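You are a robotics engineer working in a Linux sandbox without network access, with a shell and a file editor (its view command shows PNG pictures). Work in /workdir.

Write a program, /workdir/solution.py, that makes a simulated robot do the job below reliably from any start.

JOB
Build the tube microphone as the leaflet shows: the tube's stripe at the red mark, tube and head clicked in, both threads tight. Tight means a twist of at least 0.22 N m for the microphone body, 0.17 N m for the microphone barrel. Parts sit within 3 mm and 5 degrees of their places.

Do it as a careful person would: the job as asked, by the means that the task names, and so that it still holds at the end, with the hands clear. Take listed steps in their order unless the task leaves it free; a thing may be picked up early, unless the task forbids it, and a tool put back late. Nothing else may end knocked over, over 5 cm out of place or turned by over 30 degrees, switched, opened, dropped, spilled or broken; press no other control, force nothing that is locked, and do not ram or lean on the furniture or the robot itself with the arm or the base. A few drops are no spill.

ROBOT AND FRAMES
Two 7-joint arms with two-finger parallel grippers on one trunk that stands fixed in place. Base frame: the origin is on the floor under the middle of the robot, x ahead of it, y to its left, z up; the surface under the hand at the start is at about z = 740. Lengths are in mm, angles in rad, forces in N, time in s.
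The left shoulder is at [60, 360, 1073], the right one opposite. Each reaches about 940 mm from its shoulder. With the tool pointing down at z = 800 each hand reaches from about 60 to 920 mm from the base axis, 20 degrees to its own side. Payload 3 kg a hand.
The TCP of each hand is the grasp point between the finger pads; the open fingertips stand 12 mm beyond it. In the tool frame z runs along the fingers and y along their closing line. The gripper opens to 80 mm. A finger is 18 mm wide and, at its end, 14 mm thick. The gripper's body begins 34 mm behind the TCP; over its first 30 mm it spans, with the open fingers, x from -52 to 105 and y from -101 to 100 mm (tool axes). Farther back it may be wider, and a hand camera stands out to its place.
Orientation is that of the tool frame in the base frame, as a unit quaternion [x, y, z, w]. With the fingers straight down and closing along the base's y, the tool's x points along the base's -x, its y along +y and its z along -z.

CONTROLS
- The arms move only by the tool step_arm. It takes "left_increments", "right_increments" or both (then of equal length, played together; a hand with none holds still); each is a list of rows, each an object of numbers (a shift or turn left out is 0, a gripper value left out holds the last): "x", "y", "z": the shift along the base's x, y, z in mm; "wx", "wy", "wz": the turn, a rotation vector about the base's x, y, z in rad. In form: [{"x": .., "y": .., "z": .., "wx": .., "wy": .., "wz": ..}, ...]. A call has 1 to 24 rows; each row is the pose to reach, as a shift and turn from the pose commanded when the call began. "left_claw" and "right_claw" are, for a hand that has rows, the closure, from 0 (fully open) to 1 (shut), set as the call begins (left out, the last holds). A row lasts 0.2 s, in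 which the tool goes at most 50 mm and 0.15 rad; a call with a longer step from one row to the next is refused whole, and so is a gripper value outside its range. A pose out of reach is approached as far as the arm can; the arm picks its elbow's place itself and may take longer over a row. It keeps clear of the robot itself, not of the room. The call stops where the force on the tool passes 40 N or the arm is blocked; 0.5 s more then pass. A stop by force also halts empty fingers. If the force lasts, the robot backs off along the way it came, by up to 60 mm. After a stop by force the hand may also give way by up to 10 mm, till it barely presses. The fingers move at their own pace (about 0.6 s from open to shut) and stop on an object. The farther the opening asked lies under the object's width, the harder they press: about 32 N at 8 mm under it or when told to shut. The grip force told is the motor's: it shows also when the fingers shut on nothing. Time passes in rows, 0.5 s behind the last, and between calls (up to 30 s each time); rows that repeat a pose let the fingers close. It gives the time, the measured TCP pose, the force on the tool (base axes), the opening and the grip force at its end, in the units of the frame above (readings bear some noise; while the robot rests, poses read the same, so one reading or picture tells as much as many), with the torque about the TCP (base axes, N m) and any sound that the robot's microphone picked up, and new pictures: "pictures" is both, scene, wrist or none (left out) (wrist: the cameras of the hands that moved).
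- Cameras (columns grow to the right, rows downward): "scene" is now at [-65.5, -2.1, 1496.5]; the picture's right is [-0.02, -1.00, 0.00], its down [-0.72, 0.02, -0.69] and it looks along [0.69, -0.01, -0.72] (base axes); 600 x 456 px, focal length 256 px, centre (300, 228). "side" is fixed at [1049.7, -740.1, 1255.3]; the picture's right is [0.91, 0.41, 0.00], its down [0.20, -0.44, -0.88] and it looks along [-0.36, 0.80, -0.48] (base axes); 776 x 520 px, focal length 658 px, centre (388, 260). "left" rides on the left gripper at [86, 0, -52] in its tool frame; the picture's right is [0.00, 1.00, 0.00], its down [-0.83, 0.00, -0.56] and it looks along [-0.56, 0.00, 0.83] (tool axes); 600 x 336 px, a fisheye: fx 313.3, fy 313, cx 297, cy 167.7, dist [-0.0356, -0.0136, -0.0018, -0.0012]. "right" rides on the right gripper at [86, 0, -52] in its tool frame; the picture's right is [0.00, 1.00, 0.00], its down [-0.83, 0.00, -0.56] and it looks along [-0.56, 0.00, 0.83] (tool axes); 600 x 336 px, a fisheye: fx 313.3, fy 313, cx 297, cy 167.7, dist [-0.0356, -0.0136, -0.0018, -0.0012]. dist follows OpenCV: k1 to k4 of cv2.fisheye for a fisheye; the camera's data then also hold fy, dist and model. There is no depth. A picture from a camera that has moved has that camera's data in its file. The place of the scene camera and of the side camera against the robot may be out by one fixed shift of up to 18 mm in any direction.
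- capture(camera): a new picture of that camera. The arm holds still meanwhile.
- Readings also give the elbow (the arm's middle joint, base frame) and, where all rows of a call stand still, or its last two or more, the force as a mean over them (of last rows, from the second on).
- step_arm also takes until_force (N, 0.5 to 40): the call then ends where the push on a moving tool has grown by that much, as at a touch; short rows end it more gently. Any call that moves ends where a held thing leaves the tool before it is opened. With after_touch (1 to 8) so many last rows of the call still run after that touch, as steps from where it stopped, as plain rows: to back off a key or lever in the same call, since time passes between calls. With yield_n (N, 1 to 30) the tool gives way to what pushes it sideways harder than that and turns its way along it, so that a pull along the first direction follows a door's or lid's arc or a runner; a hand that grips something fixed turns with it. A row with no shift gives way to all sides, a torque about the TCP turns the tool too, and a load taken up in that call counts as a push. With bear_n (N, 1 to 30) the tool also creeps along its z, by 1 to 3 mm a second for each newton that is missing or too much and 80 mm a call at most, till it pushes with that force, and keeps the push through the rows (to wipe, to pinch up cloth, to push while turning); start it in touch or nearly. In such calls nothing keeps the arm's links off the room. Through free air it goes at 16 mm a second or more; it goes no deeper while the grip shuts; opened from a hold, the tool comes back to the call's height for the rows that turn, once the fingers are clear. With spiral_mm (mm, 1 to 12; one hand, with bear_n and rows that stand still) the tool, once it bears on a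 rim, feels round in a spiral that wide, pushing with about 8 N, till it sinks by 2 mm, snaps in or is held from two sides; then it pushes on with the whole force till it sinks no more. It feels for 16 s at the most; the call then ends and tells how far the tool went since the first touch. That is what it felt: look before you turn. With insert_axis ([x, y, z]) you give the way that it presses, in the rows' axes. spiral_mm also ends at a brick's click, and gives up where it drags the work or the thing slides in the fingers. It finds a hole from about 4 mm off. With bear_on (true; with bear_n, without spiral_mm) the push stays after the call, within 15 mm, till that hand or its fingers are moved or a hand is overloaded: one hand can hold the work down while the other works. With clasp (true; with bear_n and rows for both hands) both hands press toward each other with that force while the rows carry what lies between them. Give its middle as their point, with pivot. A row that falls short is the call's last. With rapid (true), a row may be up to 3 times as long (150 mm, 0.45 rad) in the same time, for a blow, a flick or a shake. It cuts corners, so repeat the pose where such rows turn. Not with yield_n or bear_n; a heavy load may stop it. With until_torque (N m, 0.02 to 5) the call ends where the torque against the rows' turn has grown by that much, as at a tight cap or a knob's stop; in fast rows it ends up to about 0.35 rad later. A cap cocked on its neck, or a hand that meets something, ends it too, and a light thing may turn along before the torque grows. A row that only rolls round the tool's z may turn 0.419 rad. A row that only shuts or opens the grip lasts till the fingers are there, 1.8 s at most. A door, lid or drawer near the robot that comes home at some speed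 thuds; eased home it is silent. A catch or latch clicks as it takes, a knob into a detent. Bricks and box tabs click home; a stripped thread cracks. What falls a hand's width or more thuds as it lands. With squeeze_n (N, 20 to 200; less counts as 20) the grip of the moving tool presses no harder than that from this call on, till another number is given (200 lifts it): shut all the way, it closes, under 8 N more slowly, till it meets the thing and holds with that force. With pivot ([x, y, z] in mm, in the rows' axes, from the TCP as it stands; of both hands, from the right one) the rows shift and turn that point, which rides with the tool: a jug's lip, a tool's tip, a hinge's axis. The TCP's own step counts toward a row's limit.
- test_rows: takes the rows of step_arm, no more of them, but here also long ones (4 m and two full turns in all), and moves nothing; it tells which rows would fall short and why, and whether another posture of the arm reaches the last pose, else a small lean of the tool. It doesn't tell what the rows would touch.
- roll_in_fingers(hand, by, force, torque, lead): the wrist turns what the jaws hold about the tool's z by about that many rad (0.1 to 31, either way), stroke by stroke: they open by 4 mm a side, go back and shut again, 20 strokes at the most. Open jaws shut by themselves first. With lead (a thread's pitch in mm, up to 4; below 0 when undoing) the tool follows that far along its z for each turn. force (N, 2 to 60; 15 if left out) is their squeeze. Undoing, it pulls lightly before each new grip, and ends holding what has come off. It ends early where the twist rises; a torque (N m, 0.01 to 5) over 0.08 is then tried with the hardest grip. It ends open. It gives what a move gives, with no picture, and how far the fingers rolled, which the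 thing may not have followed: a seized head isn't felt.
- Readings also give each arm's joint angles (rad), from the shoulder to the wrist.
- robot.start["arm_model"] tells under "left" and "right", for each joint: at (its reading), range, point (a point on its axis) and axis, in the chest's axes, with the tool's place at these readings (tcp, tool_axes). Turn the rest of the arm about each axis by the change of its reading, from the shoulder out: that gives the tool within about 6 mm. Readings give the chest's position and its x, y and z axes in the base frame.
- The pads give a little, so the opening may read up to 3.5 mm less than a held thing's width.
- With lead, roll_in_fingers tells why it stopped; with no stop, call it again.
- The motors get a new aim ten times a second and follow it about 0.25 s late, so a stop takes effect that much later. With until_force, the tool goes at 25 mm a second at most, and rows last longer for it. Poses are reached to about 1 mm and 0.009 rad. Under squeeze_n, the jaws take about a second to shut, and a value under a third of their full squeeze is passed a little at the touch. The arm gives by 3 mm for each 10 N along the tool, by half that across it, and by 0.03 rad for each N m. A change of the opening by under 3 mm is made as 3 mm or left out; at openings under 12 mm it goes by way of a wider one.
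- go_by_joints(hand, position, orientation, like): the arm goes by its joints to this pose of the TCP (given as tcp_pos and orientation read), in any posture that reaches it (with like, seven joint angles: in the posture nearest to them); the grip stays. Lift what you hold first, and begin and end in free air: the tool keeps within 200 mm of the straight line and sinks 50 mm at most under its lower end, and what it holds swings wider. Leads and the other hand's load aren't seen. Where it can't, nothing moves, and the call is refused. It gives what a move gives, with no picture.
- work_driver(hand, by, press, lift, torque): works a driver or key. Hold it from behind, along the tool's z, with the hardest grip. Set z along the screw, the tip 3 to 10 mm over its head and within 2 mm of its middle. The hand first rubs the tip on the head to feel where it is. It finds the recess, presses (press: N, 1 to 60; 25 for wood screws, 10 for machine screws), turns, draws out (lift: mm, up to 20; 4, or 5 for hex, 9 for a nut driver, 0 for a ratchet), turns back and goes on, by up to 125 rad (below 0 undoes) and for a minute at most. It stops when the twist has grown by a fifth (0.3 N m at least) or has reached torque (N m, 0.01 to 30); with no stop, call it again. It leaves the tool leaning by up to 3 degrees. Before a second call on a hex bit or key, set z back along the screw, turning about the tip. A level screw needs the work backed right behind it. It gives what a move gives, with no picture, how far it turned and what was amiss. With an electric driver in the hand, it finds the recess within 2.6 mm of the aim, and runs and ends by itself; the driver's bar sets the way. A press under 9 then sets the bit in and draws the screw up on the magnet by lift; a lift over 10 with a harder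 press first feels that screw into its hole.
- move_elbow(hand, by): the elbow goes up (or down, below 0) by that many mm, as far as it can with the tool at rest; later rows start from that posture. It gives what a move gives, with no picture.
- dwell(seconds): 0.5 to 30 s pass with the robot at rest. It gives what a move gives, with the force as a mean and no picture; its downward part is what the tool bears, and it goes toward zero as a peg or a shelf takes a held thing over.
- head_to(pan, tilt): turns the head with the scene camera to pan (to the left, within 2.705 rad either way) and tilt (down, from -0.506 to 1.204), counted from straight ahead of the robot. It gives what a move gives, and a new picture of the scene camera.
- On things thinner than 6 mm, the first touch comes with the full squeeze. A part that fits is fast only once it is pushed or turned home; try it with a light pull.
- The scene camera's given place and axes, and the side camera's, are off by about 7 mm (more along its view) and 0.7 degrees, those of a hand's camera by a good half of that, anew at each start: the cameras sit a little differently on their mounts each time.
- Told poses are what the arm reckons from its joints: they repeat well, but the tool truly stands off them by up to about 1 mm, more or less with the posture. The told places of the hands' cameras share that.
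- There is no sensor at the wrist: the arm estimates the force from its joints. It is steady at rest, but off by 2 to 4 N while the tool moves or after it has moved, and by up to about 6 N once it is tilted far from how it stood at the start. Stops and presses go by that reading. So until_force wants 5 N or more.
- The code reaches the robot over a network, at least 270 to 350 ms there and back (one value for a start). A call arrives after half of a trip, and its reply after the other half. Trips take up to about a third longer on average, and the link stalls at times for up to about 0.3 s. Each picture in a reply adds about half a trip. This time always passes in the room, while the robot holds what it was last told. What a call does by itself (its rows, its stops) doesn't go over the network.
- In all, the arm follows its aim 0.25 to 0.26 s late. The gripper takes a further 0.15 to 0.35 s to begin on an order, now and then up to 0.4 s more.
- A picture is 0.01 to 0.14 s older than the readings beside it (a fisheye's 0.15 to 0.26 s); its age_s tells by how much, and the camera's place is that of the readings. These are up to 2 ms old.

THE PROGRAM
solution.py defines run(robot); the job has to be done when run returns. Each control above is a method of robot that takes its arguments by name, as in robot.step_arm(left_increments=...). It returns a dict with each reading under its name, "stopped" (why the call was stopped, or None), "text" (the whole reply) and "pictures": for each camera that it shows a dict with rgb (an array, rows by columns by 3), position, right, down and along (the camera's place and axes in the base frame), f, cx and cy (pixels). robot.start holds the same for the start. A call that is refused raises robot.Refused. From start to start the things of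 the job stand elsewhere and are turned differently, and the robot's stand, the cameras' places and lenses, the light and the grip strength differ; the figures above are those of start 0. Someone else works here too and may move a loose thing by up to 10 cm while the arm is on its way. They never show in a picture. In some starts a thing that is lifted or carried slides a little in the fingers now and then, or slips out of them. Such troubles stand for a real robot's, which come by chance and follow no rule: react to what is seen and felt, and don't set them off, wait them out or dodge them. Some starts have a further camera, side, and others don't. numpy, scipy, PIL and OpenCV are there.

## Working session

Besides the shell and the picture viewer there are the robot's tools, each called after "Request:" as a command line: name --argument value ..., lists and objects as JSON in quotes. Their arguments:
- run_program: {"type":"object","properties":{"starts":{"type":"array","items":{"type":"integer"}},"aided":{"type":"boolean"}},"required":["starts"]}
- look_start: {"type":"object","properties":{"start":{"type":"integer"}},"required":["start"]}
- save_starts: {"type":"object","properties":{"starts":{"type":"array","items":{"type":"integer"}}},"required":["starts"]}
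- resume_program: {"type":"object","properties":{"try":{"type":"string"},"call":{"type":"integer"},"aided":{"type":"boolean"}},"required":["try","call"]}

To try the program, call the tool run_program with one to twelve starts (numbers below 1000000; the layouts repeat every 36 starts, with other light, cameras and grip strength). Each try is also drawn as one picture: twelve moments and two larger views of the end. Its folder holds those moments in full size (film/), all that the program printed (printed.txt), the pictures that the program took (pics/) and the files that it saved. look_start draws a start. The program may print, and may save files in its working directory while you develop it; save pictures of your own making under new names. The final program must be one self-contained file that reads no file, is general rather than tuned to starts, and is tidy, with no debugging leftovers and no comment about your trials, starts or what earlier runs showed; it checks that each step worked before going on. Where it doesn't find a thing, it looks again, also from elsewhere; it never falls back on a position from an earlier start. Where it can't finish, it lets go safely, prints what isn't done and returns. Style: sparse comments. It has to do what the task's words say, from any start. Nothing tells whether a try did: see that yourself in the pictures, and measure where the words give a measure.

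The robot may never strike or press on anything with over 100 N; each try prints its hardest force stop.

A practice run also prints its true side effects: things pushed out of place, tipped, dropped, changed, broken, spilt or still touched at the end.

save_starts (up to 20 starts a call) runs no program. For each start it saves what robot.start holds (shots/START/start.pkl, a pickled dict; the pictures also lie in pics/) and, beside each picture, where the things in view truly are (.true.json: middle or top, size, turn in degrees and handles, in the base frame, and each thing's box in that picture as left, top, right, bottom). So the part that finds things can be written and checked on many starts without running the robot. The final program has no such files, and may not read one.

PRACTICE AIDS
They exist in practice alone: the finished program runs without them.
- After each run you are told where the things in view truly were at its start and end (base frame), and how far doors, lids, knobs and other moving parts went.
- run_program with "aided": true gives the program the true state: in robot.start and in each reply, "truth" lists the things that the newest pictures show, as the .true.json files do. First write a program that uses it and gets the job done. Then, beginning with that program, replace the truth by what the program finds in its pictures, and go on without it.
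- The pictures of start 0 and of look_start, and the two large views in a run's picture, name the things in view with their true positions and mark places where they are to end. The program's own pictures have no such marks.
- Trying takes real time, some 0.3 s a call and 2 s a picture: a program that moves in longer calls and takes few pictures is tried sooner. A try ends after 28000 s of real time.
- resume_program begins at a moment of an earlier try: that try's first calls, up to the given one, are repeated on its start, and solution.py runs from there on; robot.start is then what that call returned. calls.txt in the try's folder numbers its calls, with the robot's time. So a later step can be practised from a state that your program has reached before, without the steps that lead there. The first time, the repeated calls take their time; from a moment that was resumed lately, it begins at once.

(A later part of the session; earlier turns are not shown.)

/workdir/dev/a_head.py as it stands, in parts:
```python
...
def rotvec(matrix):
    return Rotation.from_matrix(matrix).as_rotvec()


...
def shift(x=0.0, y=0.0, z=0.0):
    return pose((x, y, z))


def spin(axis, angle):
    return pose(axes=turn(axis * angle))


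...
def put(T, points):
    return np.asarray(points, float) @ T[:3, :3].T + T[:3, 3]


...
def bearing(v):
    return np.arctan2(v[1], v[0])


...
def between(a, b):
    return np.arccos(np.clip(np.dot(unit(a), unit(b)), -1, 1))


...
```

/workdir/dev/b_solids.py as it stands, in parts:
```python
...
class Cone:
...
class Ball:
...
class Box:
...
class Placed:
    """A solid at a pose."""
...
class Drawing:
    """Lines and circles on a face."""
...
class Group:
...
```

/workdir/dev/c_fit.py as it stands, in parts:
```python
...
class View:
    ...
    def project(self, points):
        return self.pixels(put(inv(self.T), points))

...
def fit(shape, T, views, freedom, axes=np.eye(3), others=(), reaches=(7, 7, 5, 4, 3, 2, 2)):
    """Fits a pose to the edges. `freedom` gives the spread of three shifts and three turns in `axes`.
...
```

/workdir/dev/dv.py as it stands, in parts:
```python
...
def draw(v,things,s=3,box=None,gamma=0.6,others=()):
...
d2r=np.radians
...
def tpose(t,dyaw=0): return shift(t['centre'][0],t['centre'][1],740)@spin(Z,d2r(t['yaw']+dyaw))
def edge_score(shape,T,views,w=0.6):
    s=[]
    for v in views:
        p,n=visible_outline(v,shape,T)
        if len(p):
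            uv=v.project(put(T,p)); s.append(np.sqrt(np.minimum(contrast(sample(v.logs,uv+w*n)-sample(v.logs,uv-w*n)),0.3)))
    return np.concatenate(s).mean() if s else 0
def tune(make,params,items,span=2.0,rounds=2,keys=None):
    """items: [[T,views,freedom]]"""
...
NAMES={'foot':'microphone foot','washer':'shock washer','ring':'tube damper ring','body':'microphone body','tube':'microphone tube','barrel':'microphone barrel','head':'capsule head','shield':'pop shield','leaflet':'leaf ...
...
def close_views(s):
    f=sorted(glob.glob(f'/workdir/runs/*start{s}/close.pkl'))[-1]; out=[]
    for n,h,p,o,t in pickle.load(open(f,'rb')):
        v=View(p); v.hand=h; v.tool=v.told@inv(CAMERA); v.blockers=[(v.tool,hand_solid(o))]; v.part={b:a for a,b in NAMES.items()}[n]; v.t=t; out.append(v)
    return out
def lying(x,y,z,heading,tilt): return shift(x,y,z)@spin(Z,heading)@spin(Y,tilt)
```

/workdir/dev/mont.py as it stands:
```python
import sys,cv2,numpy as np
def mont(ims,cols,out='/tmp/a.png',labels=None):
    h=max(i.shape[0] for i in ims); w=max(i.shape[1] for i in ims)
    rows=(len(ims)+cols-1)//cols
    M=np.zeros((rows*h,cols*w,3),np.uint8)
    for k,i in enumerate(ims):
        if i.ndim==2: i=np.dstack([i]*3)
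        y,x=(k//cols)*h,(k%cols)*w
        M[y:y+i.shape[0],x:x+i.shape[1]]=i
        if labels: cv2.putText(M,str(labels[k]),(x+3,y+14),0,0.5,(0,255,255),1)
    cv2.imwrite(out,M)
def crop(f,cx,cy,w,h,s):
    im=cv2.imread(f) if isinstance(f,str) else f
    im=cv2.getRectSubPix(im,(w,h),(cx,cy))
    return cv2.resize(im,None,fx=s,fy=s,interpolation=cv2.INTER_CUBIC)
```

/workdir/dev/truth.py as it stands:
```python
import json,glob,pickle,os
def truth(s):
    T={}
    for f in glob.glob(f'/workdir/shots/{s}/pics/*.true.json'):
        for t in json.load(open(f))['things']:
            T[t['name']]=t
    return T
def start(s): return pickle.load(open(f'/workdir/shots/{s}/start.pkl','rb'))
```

View /tmp/b.png

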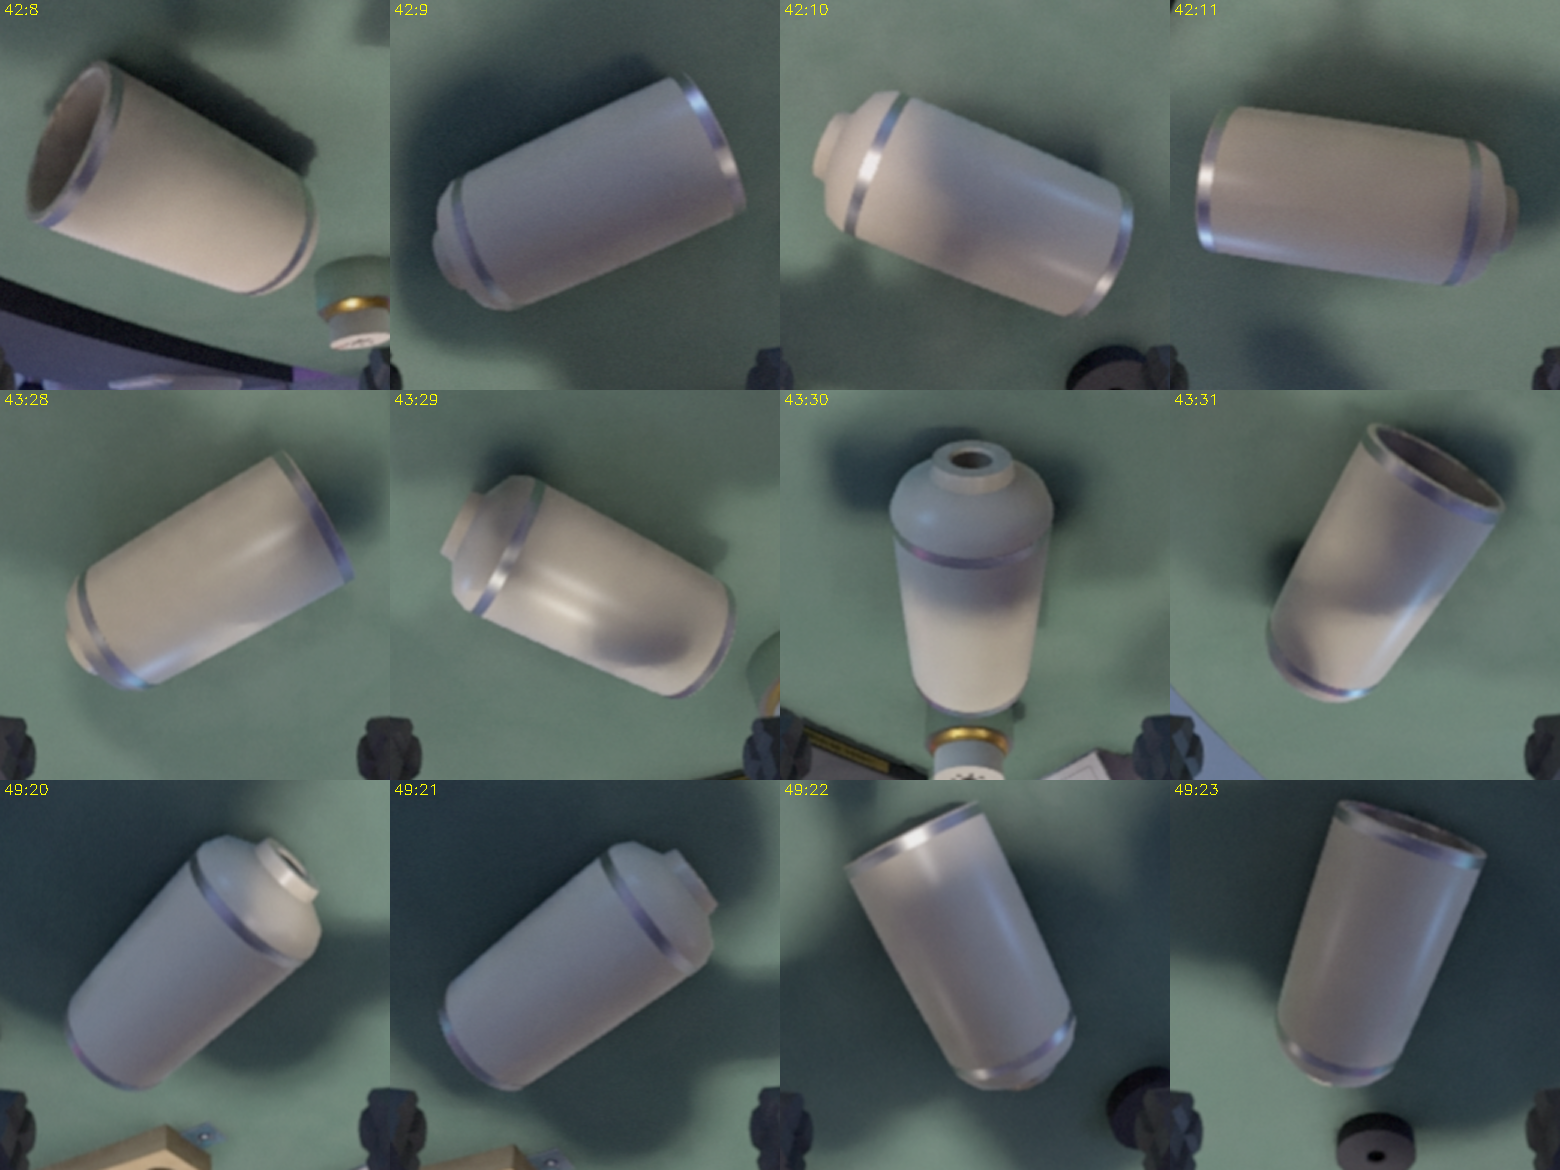

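View /tmp/c.png

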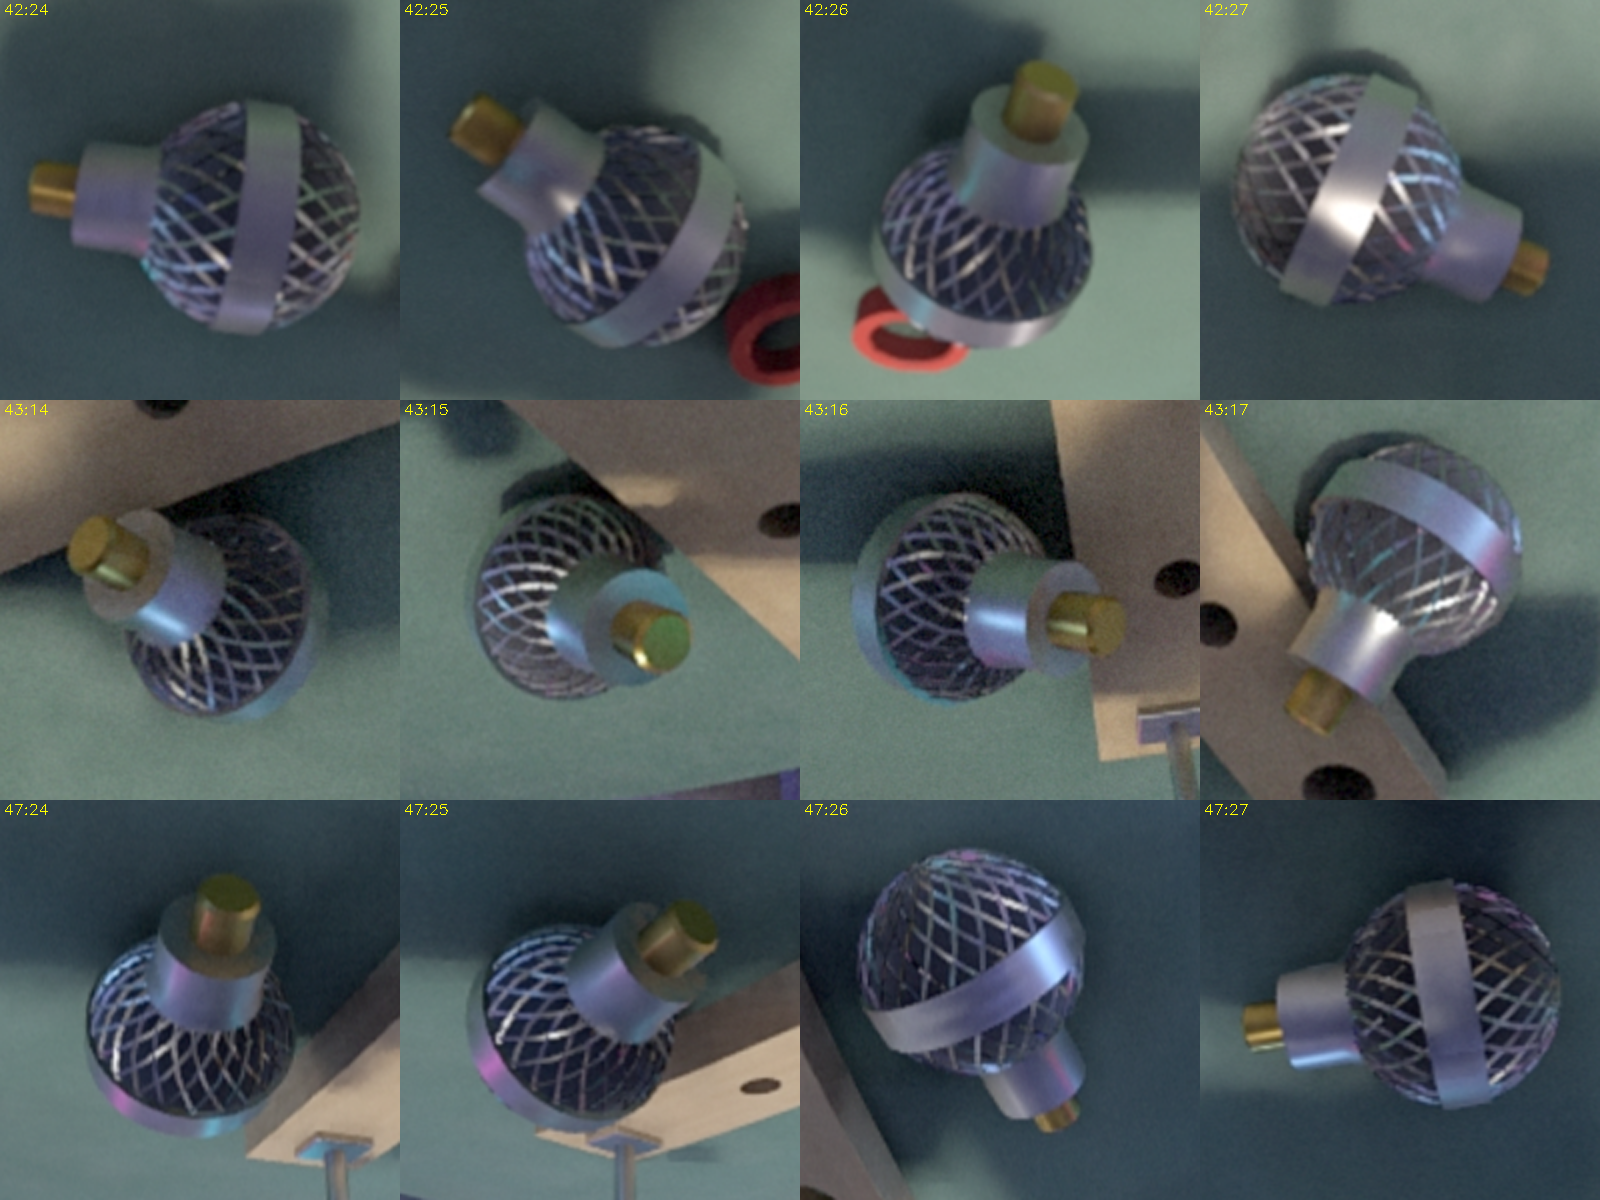

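View /tmp/a.png

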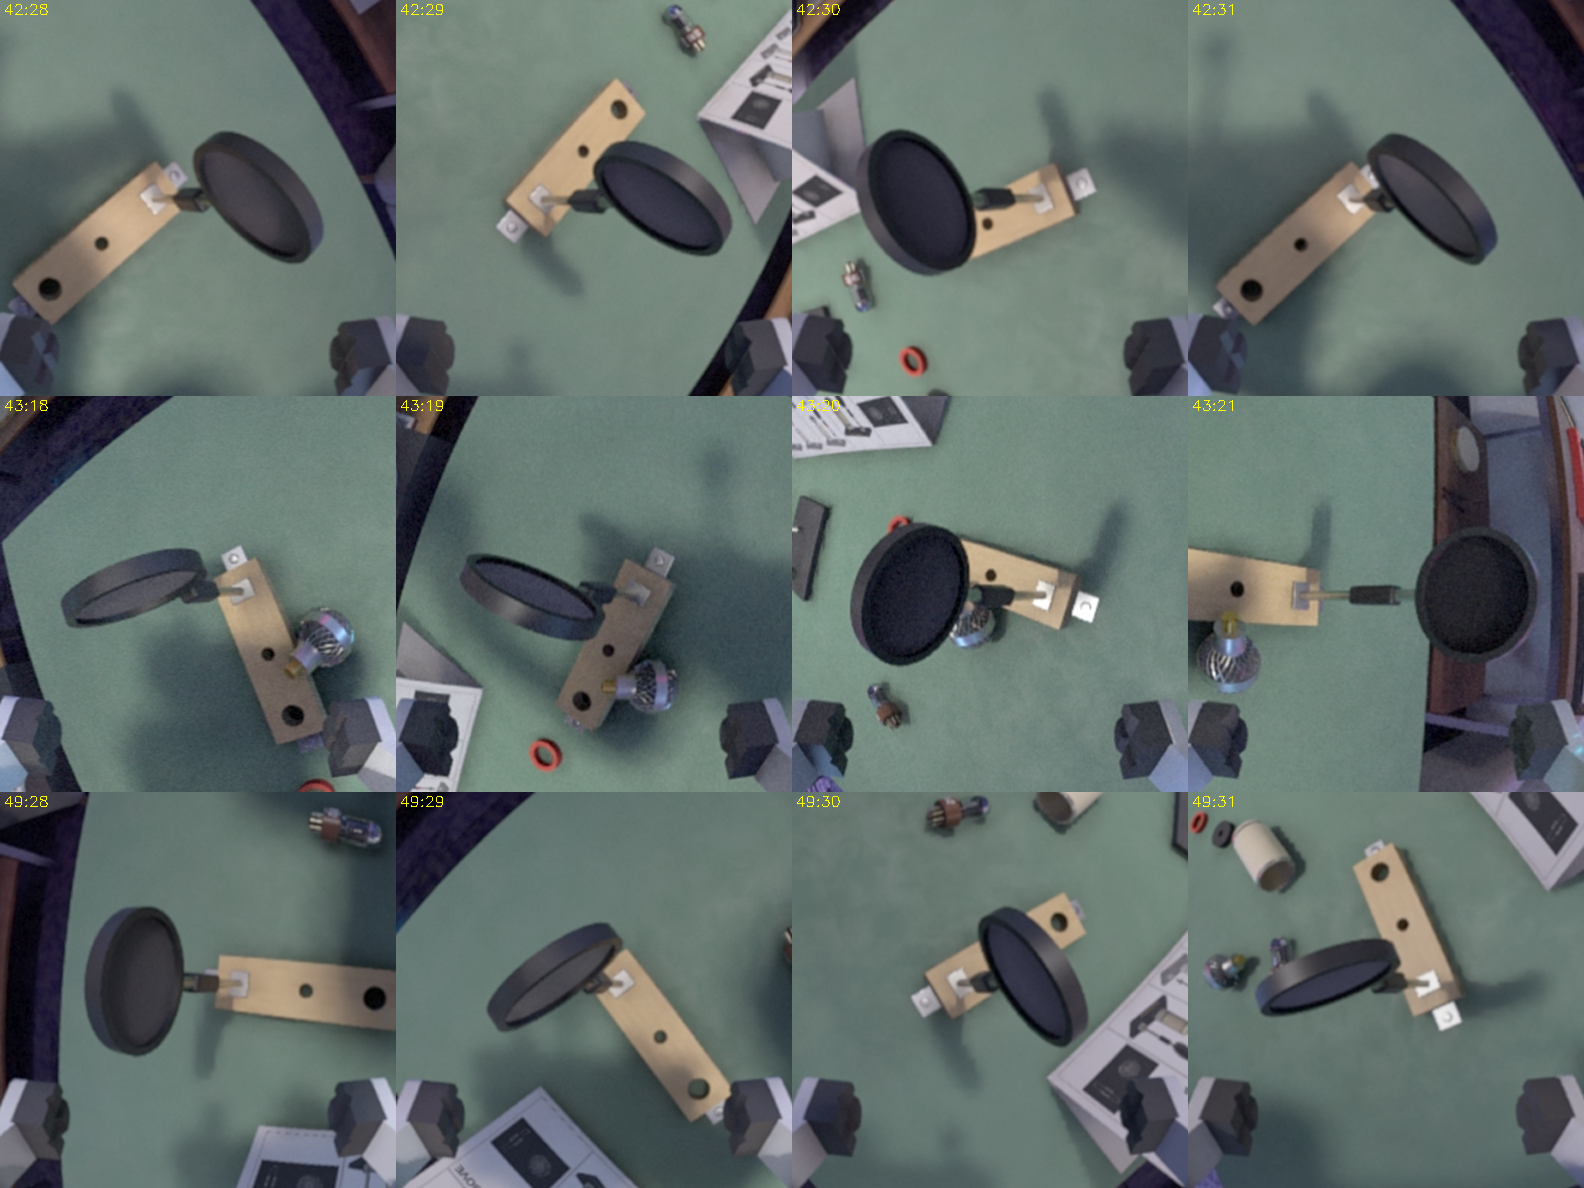

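```bash
cd /workdir; cat > /tmp/cal2.py <<'E'
exec(open('/workdir/dev/dv.py').read())
import inspect
mounts=pickle.load(open('dev/mounts.pkl','rb'))
def tube(rb=16.5,hb=18,rg=14,top=58,sp=14,sr=4,hd=44,rd=11.5,dz=44):
    return Group(Cone(-sp,0,sr,rims=(0,)),Cone(0,hb,rb),Cone(hb,top-rg,rg,rims=(),clear=True),Ball(top-rg,rg))
def barrel(r=26,a=4,b=82,c=86,d=93,rd=23,e=98,re=12,rc=12,H=104,hole=6,bore=23):
    return Group(Cone(0,a,r,bore=bore),Cone(a,b,r,rims=(1,)),Cone(b,c,r,rims=(1,)),Cone(c,d,r,rd,rims=()),Cone(d,e,rd,re,rims=()),Cone(e,H,rc),Drawing(circles=[(0,0,H,hole)]))
def head(R=24,bw=5,br=25,n0=36,n1=21,nr=11,p0=46,pr=6):
    return Group(Ball(0,R),Cone(-bw,bw,br),Cone(-n0,-n1,nr),Cone(-p0,-n0,pr,rims=(0,)))
def shield(zc=180,R=40,t=6,ri=35,h0=95,h1=128,hx=5,hy=7,rr=3,c=9,c0=18,c1=20):
    return Group(Placed(shift(z=zc)@spin(Y,np.pi/2),Group(Cone(-t,t,R,bore=ri),Cone(-1,1,ri,rims=()))),Box((-hx,hx),(-hy,hy),(h0,h1)),Cone(c1,zc-R,rr,rims=()),Box((-c,c),(-c,c),(c0,c1)))
def rack(x0=-75,x1=85,w=22,h=20,r0=5.5,r1=9,p=60,q=0):
    return Group(Box((x0,x1),(-w,w),(0,h)),Drawing(circles=[(q,0,h,r0),(p,0,h,r1)]))
P={f:{k:p.default for k,p in inspect.signature(f).parameters.items()} for f in (tube,barrel,head,shield,rack)}
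items={f:[] for f in P}
FREE=[6,6,3,.1,.1,.2]
for s in (42,43,49,47):
    C=close_views(s)
    for v in C: v.mount=mounts[s,v.hand]
    for f in P:
        n=f.__name__; vs=[v for v in C if v.part==(n if n!='rack' else 'shield')]
        if not vs or (s==47 and vs[0].hand=='left'): continue
        t=vs[0].t[NAMES[n if n!='rack' else 'shield']]; sh=f(**P[f])
        if n in('shield','rack'):
            T=tpose(t)@shift(z=2)
            if n=='rack': T=T@shift(-60,0,-2)@spin(Z,np.pi)
        else:
            mid={'tube':22,'barrel':52,'head':-11}[n]
            cands=[lying(*t['centre'],h,d2r(t['tilt']))@shift(z=-mid) for h in d2r(t['yaw']+np.array([0,90,180,270]))]+[lying(*t['centre'],h,d2r(t['tilt']))@shift(z=-mid) for h in np.arange(0,6.28,.1)]
            sc=[edge_score(sh,T,vs,1.5) for T in cands]; T=cands[np.argmax(sc)]
        T0=T
        T,share=fit(sh,T,vs,FREE,reaches=(10,8,6,5,4,3,2,2))
        print(s,n,round(share,2),T[:3,3]-T0[:3,3],'heading',round(np.degrees(bearing(T[:3,2]))),'tilt',round(np.degrees(between(T[:3,2],Z)),1),t['yaw'],t['tilt'])
        items[f].append([T,vs,FREE])
for f in P:
    keys=[k for k in P[f] if k not in('hd','rd','dz') or f is barrel]
    P[f]=tune(f,P[f],items[f][:3],2.5,2,keys); print(P[f])
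    for T,_,_ in items[f]: print('   ',T[:3,3],round(np.degrees(between(T[:3,2],Z)),1))
ims=[draw(items[f][k][1][j],[(items[f][k][0],f(**P[f]))],*((1.5,330) if f in (shield,rack) else (2,248) if f is barrel else (2.5,198))) for f,k,j in [(tube,0,1),(tube,2,2),(barrel,0,2),(barrel,1,2),(head,0,0),(head,0,3),(shield,0,0),(shield,1,3),(rack,0,3),(rack,1,0),(shield,2,1),(tube,1,1)]]
mont(ims,4)
pickle.dump({f.__name__:[(i[0]) for i in items[f]] for f in P},open('/tmp/poses2.pkl','wb'))
E
time python3 /tmp/cal2.py
```

```text
42 tube 0.37 [ 0.2  -0.81 -1.15] heading 177 tilt 95.5 -123.0 96
42 barrel 0.61 [ 0.75 -1.75 -0.14] heading -81 tilt 89.6 99.0 90
42 head 0.42 [0.1  0.12 0.43] heading 11 tilt 90.1 -169.0 90
42 shield 0.48 [0.97 0.18 0.52] heading -157 tilt 0.2 -90.0 0
42 rack 0.21 [1.   3.28 0.99] heading 155 tilt 6.9 -90.0 0
43 tube 0.46 [-0.1   0.89 -0.21] heading -112 tilt 96.6 -50.0 96
43 barrel 0.69 [ 0.19  0.37 -0.55] heading -53 tilt 89.7 127.0 90
43 head 0.5 [ 1.45  1.6  -0.04] heading 24 tilt 126.4 -1.0 126
43 shield 0.55 [0.52 1.13 0.26] heading -44 tilt 0.4 90.0 0
43 rack 0.44 [-1.2  -2.29 -0.7 ] heading 163 tilt 2.2 90.0 0
49 tube 0.45 [ 0.29 -0.19 -0.31] heading 81 tilt 97.4 142.0 96
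49 barrel 0.47 [-0.02 -0.29  0.52] heading 105 tilt 89.9 -75.0 90
49 head 0.49 [-0.33 -0.2  -0.64] heading 177 tilt 91.4 -2.0 90
49 shield 0.41 [-1.11  0.43  0.78] heading -1 tilt 0.2 -90.0 0
49 rack 0.29 [-2.17  4.06 -1.65] heading -7 tilt 1.9 -90.0 0
47 tube 0.48 [ 0.24 -0.18 -1.37] heading -164 tilt 96.0 -103.0 96
47 head 0.58 [ 0.23 -0.77 -0.13] heading -80 tilt 90.2 100.0 90
47 shield 0.52 [ 0.13 -0.32  0.49] heading -138 tilt 0.0 -90.0 0
47 rack 0.27 [ 1.37  2.29 -1.02] heading 179 tilt 3.7 -90.0 0
{'rb': 16.29, 'hb': 15.84, 'rg': 13.41, 'top': 55.14, 'sp': 14.07, 'sr': 3.66, 'hd': 44, 'rd': 11.5, 'dz': 44}
    [726.84 -92.88 757.22] 94.8
    [811.74 279.14 758.24] 96.9
    [ 501.73 -362.62  758.05] 97.6
    [ 591.4  -169.59  756.93] 96.0
{'r': 26.31, 'a': 3.96, 'b': 82.01, 'c': 86.02, 'd': 95.44, 'rd': 23.38, 'e': 99.1, 're': 12.98, 'rc': 12.16, 'H': 104.4, 'hole': 4.13, 'bore': 21.65}
    [437.52 162.63 765.54] 89.7
    [ 643.89 -243.02  765.05] 89.8
    [ 542.54 -239.36  765.91] 89.9
{'R': 24.73, 'bw': 5.25, 'br': 25.04, 'n0': 36.47, 'n1': 20.49, 'nr': 11.59, 'p0': 46.65, 'pr': 5.86}
    [ 517.2  -147.6   765.23] 89.9
    [645.84 365.15 762.6 ] 126.7
    [ 407.19 -303.56  764.3 ] 90.6
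    [ 635.14 -323.6   764.87] 90.2
{'zc': 179.79, 'R': 39.52, 't': 5.16, 'ri': 35.0, 'h0': 92.08, 'h1': 125.08, 'hx': 5.97, 'hy': 5.92, 'rr': 3.45, 'c': 9.79, 'c0': 15.94, 'c1': 19.69}
    [ 711.6  -381.41  742.35] 0.4
    [591.23 432.85 742.17] 0.1
    [ 658.72 -431.36  743.2 ] 0.4
    [ 710.13 -382.32  742.49] 0.0
{'x0': -72.5, 'x1': 84.74, 'w': 25.6, 'h': 17.39, 'r0': 5.76, 'r1': 10.27, 'p': 61.23, 'q': -1.3}
    [ 710.47 -318.15  741.52] 1.0
    [591.83 369.56 741.45] 1.8
    [ 659.24 -368.47  742.97] 1.6
    [ 711.37 -319.71  738.98] 3.7
real	2m2.043s
user	2m2.113s
sys	0m0.104s
```

View /tmp/a.png

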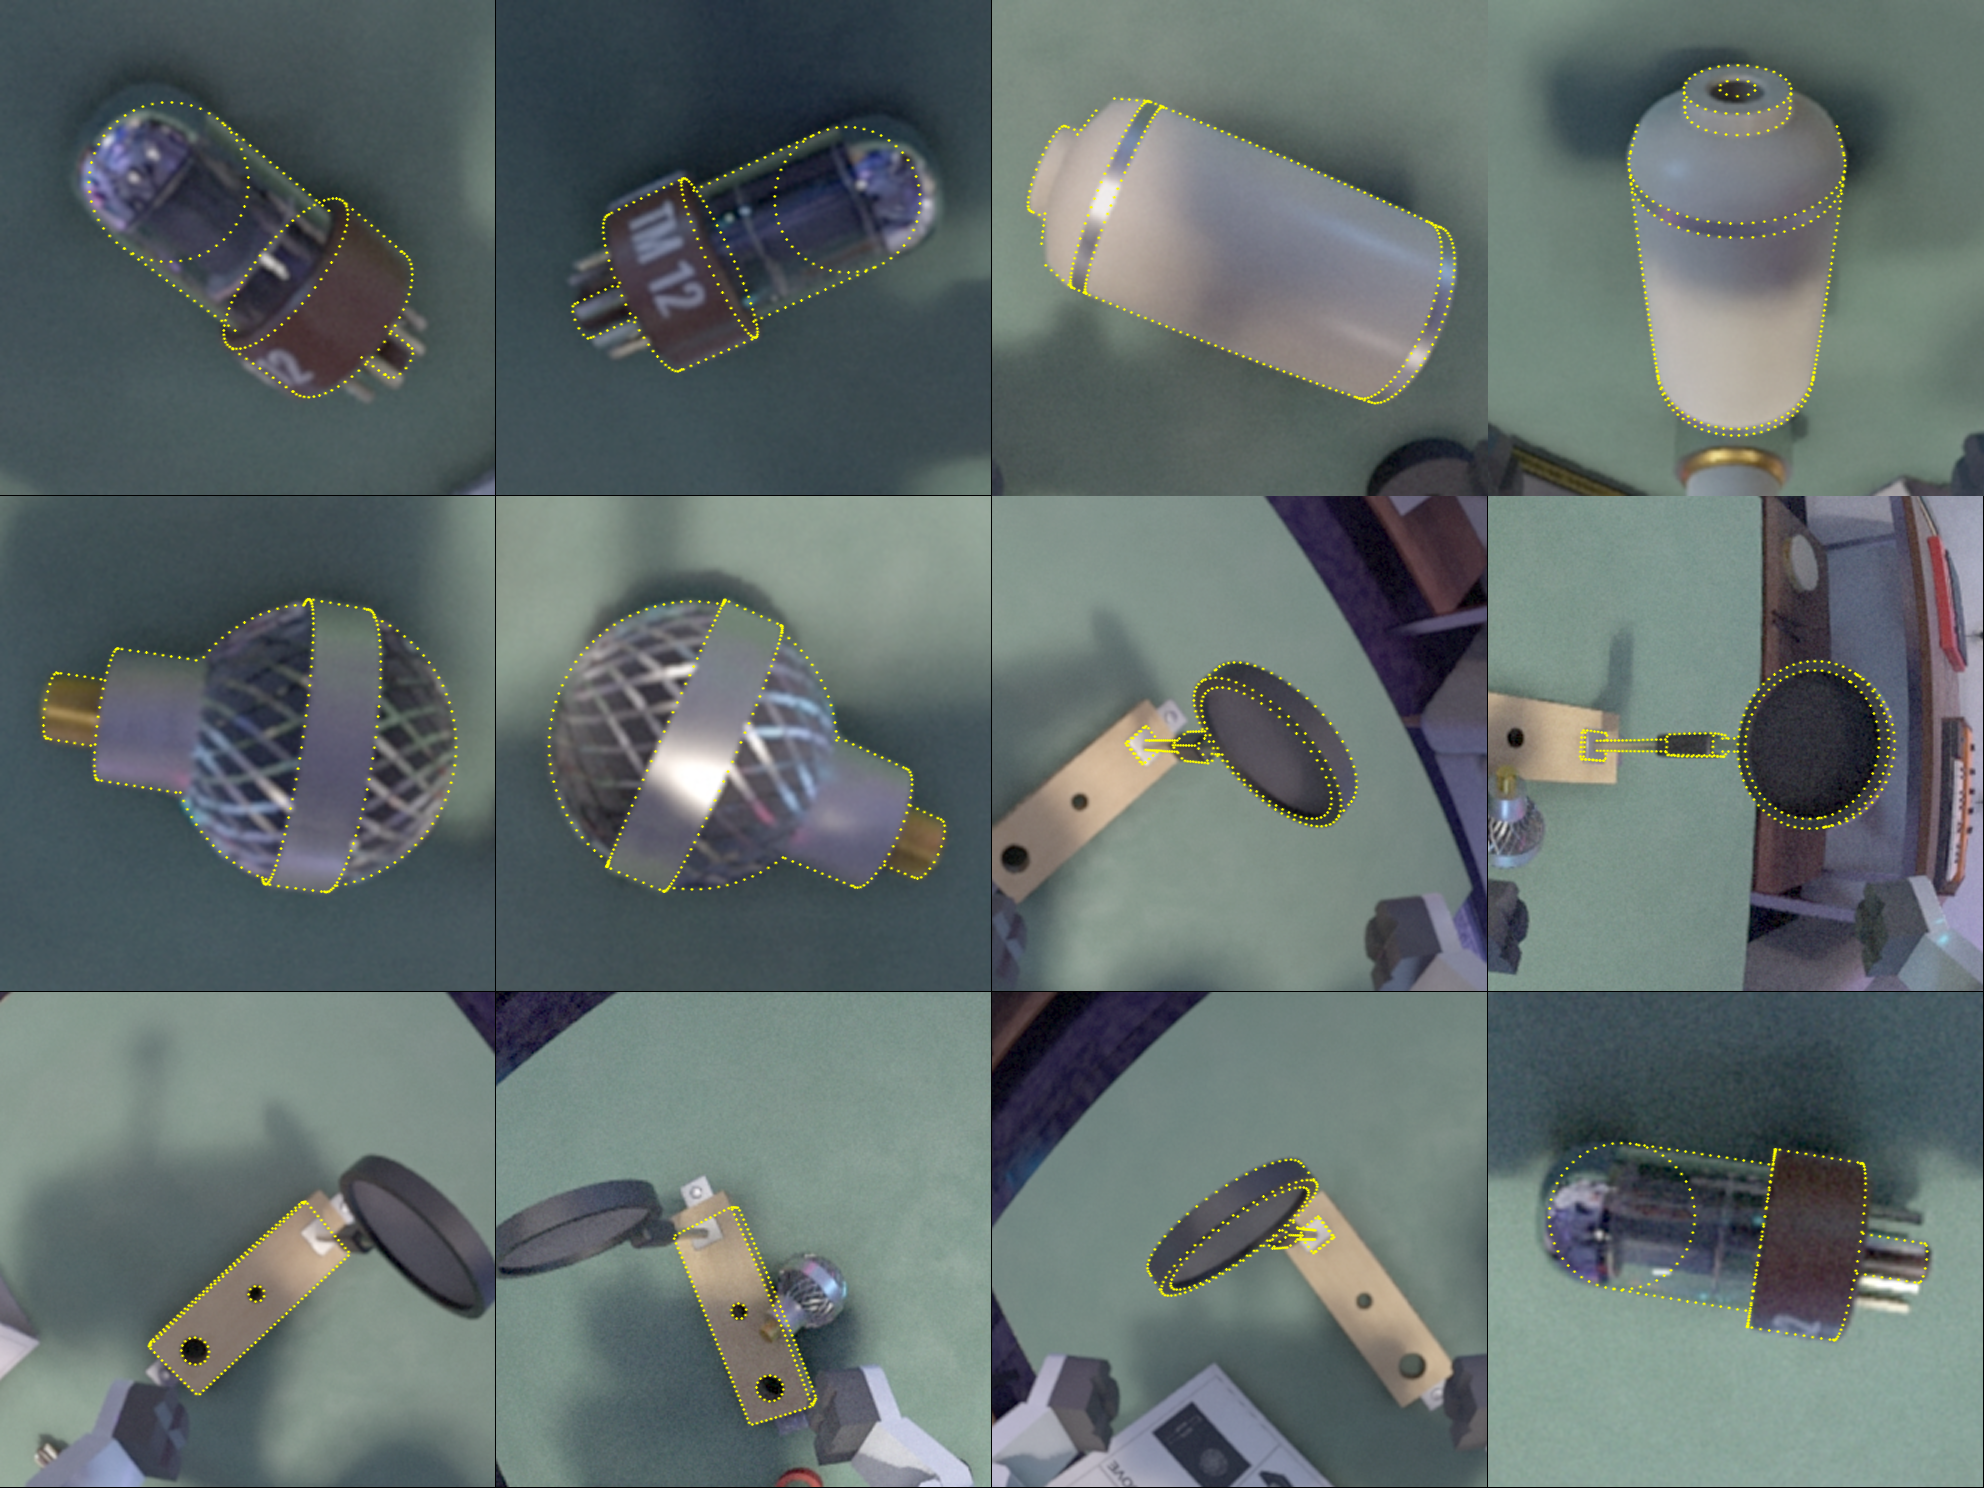

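```bash
cd /workdir; cat > /tmp/f.py <<'E'
exec(open('/workdir/dev/dv.py').read())
mounts=pickle.load(open('dev/mounts.pkl','rb'))
ims=[]
for s,h in [(42,'left'),(43,'right'),(49,'right'),(53,'right')]:
    C=[v for v in close_views(s) if v.hand==h]
    im=np.median([v.picture['rgb'][...,::-1] for v in C],0)
    im=(255*(im/255)**0.6).astype('uint8')
    print(s,h,mounts[s,h][:3,3],np.degrees(rotvec(mounts[s,h][:3,:3])),C[0].picture['f'],C[0].picture['cx'],C[0].picture['cy'])
    ims.append(cv2.resize(im[216:336,100:500],None,fx=4,fy=4,interpolation=cv2.INTER_CUBIC))
mont(ims,1)
E
python3 /tmp/f.py
```

```text
42 left [ 2.92 -0.92  5.71] [ 0.29 -0.32 -0.09] 313.3 297.0 167.7
43 right [ 1.1   0.17 -2.89] [ 0.01 -0.14  0.02] 313.3 297.0 167.7
49 right [ 0.23  3.57 -4.56] [-0.31  0.03  0.34] 313.3 297.0 167.7
53 right [-1.47  1.43  0.73] [ 0.49 -0.23  0.09] 313.3 297.0 167.7
```

View /tmp/a.png

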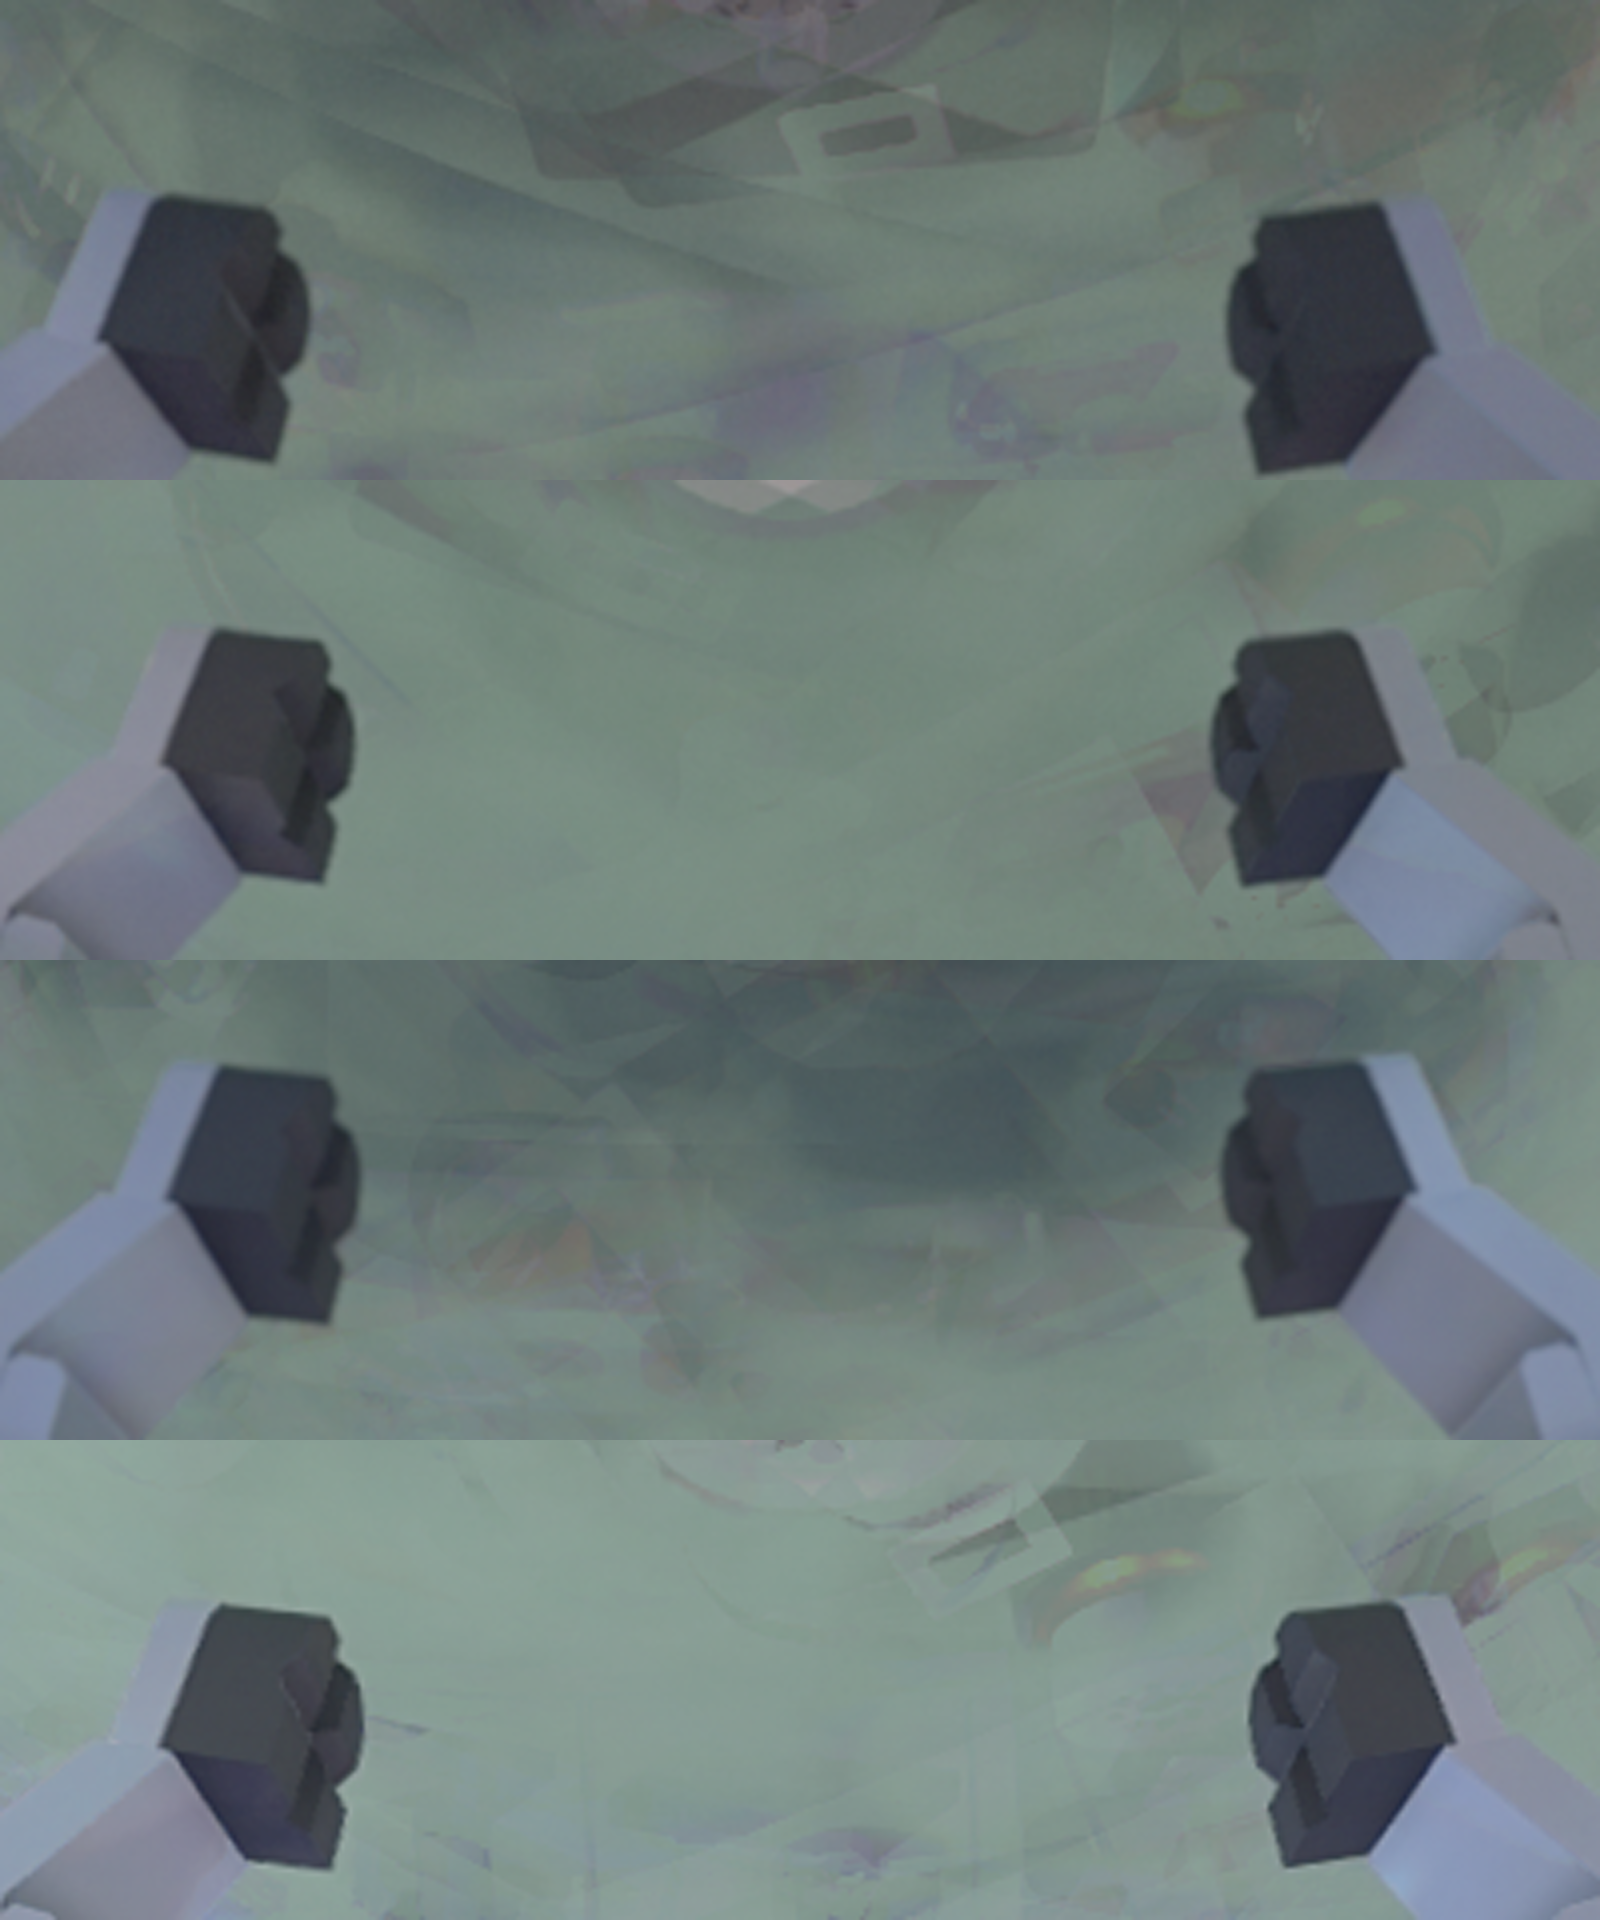

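```bash
cd /workdir; cat > /tmp/f.py <<'E'
exec(open('/workdir/dev/dv.py').read())
from scipy.optimize import least_squares
mounts=pickle.load(open('dev/mounts.pkl','rb'))
pts={ # left, right per row
'A':(9,[((152,197),(1383,203)),((213,630),(1352,633)),((220,1065),(1362,1062)),((215,1605),(1398,1603))]),
'B':(9,[((268,209),(1262,218)),((322,643),(1245,643)),((330,1078),(1252,1075)),((330,1618),(1290,1614))]),
'C':(9,[((100,343),(1436,352)),((163,763),(1404,766)),((167,1198),(1418,1192)),((161,1746),(1455,1743))]),
'D':(-9,[((190,448),(1347,461)),((242,872),(1324,876)),((248,1314),(1338,1307)),((246,1860),(1368,1855))]),
'E':(-9,[((275,463),(1258,474)),((325,884),(1243,886)),((330,1325),(1257,1319)),((333,1870),(1284,1867))]),
'F':(-9,[((290,405),(1244,415)),((337,828),(1229,830)),((343,1268),(1242,1262)),((347,1812),(1268,1808))]),
'G':(-9,[((311,305),(1227,318)),((355,738),(1211,738)),((361,1175),(1221,1170)),((365,1718),(1249,1715))]),
'H':(9,[((105,190),(1432,198)),((168,626),(1400,628)),((172,1061),(1412,1054)),((165,1600),(1448,1596))]),
'I':(9,[((48,328),(1490,340)),((112,753),(1456,757)),((114,1190),(1470,1183)),((108,1738),(1505,1733))]),
}
views=[]
for s,h in [(42,'left'),(43,'right'),(49,'right'),(53,'right')]:
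    v=[v for v in close_views(s) if v.hand==h][0]; v.mount=mounts[s,h]; views.append(v)
for k,(x,obs) in pts.items():
    def res(p):
        r=[]
        for row,(v,(a,b)) in enumerate(zip(views,obs)):
            for sg,uv in ((-1,a),(1,b)):
                uv=(np.array(uv)-(0,480*row)+.5)/4-.5+(100,216)
                r.append(v.project(put(v.tool,(p[2] if len(p)>2 else x,sg*p[0],p[1])))-uv)
        return np.concatenate(r)
    r=least_squares(res,[45,0]); r3=least_squares(res,[45,0,x])
    print(k,x,r.x,r3.x,r.fun.reshape(4,4).round(1).tolist())
E
python3 /tmp/f.py
```

```text
A 9 [49.4  9. ] [49.23  8.8   9.26] [[-0.3, -0.9, -0.8, 0.2], [-1.0, 0.8, 0.6, 0.6], [0.1, 1.1, -1.4, 0.2], [0.7, -0.6, 0.9, -1.3]]
B 9 [38.7   8.86] [40.29 11.36  5.85] [[-1.2, 0.1, -0.3, 0.0], [-1.0, 0.5, -0.4, 1.0], [-0.1, 0.2, -1.3, -0.3], [0.5, -0.7, 0.1, -0.8]]
C 9 [49.48 -5.8 ] [50.23 -5.09  7.83] [[-1.7, -1.4, -0.6, 0.2], [-1.5, 1.1, 0.2, 1.3], [0.4, 0.8, -2.2, 0.7], [0.7, -0.8, 0.5, -1.8]]
D -9 [48.76 -5.57] [ 49.29  -5.07 -10.04] [[-0.9, -0.2, -0.8, 0.1], [-1.0, 1.1, 0.3, 1.0], [0.0, 0.3, -1.6, 0.6], [0.5, -1.2, 0.8, -1.6]]
E -9 [40.52 -5.41] [ 41.66  -4.1  -11.66] [[-1.0, -0.3, -0.7, 0.1], [-1.3, 0.9, -0.2, 1.2], [0.1, -0.0, -1.9, 0.3], [0.2, -0.8, 0.9, -1.5]]
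F -9 [40.51  0.8 ] [40.68  1.01 -9.38] [[-0.9, -0.6, -0.6, -0.4], [-0.8, 0.9, -0.0, 1.1], [0.3, 0.4, -1.8, 0.7], [0.2, -0.8, 1.2, -1.1]]
G -9 [41.07 11.51] [40.27 10.28 -7.16] [[-0.8, -0.1, -0.8, -1.2], [-0.7, 0.6, 0.1, 1.1], [0.3, 1.1, -1.2, 1.1], [0.3, -1.1, 0.9, -1.4]]
H 9 [54.35  9.  ] [53.64  8.21 10.  ] [[-0.6, -0.9, -0.2, -0.2], [-1.6, 0.5, 0.6, 0.5], [0.2, 1.0, -2.0, 1.0], [0.8, -0.7, 0.4, -1.1]]
I 9 [54.59 -5.73] [56.11 -4.45  6.87] [[-1.6, -0.7, -0.3, 0.3], [-1.5, 1.2, 0.2, 1.2], [0.9, 0.8, -2.4, 0.7], [0.7, -1.4, 0.9, -2.0]]
```

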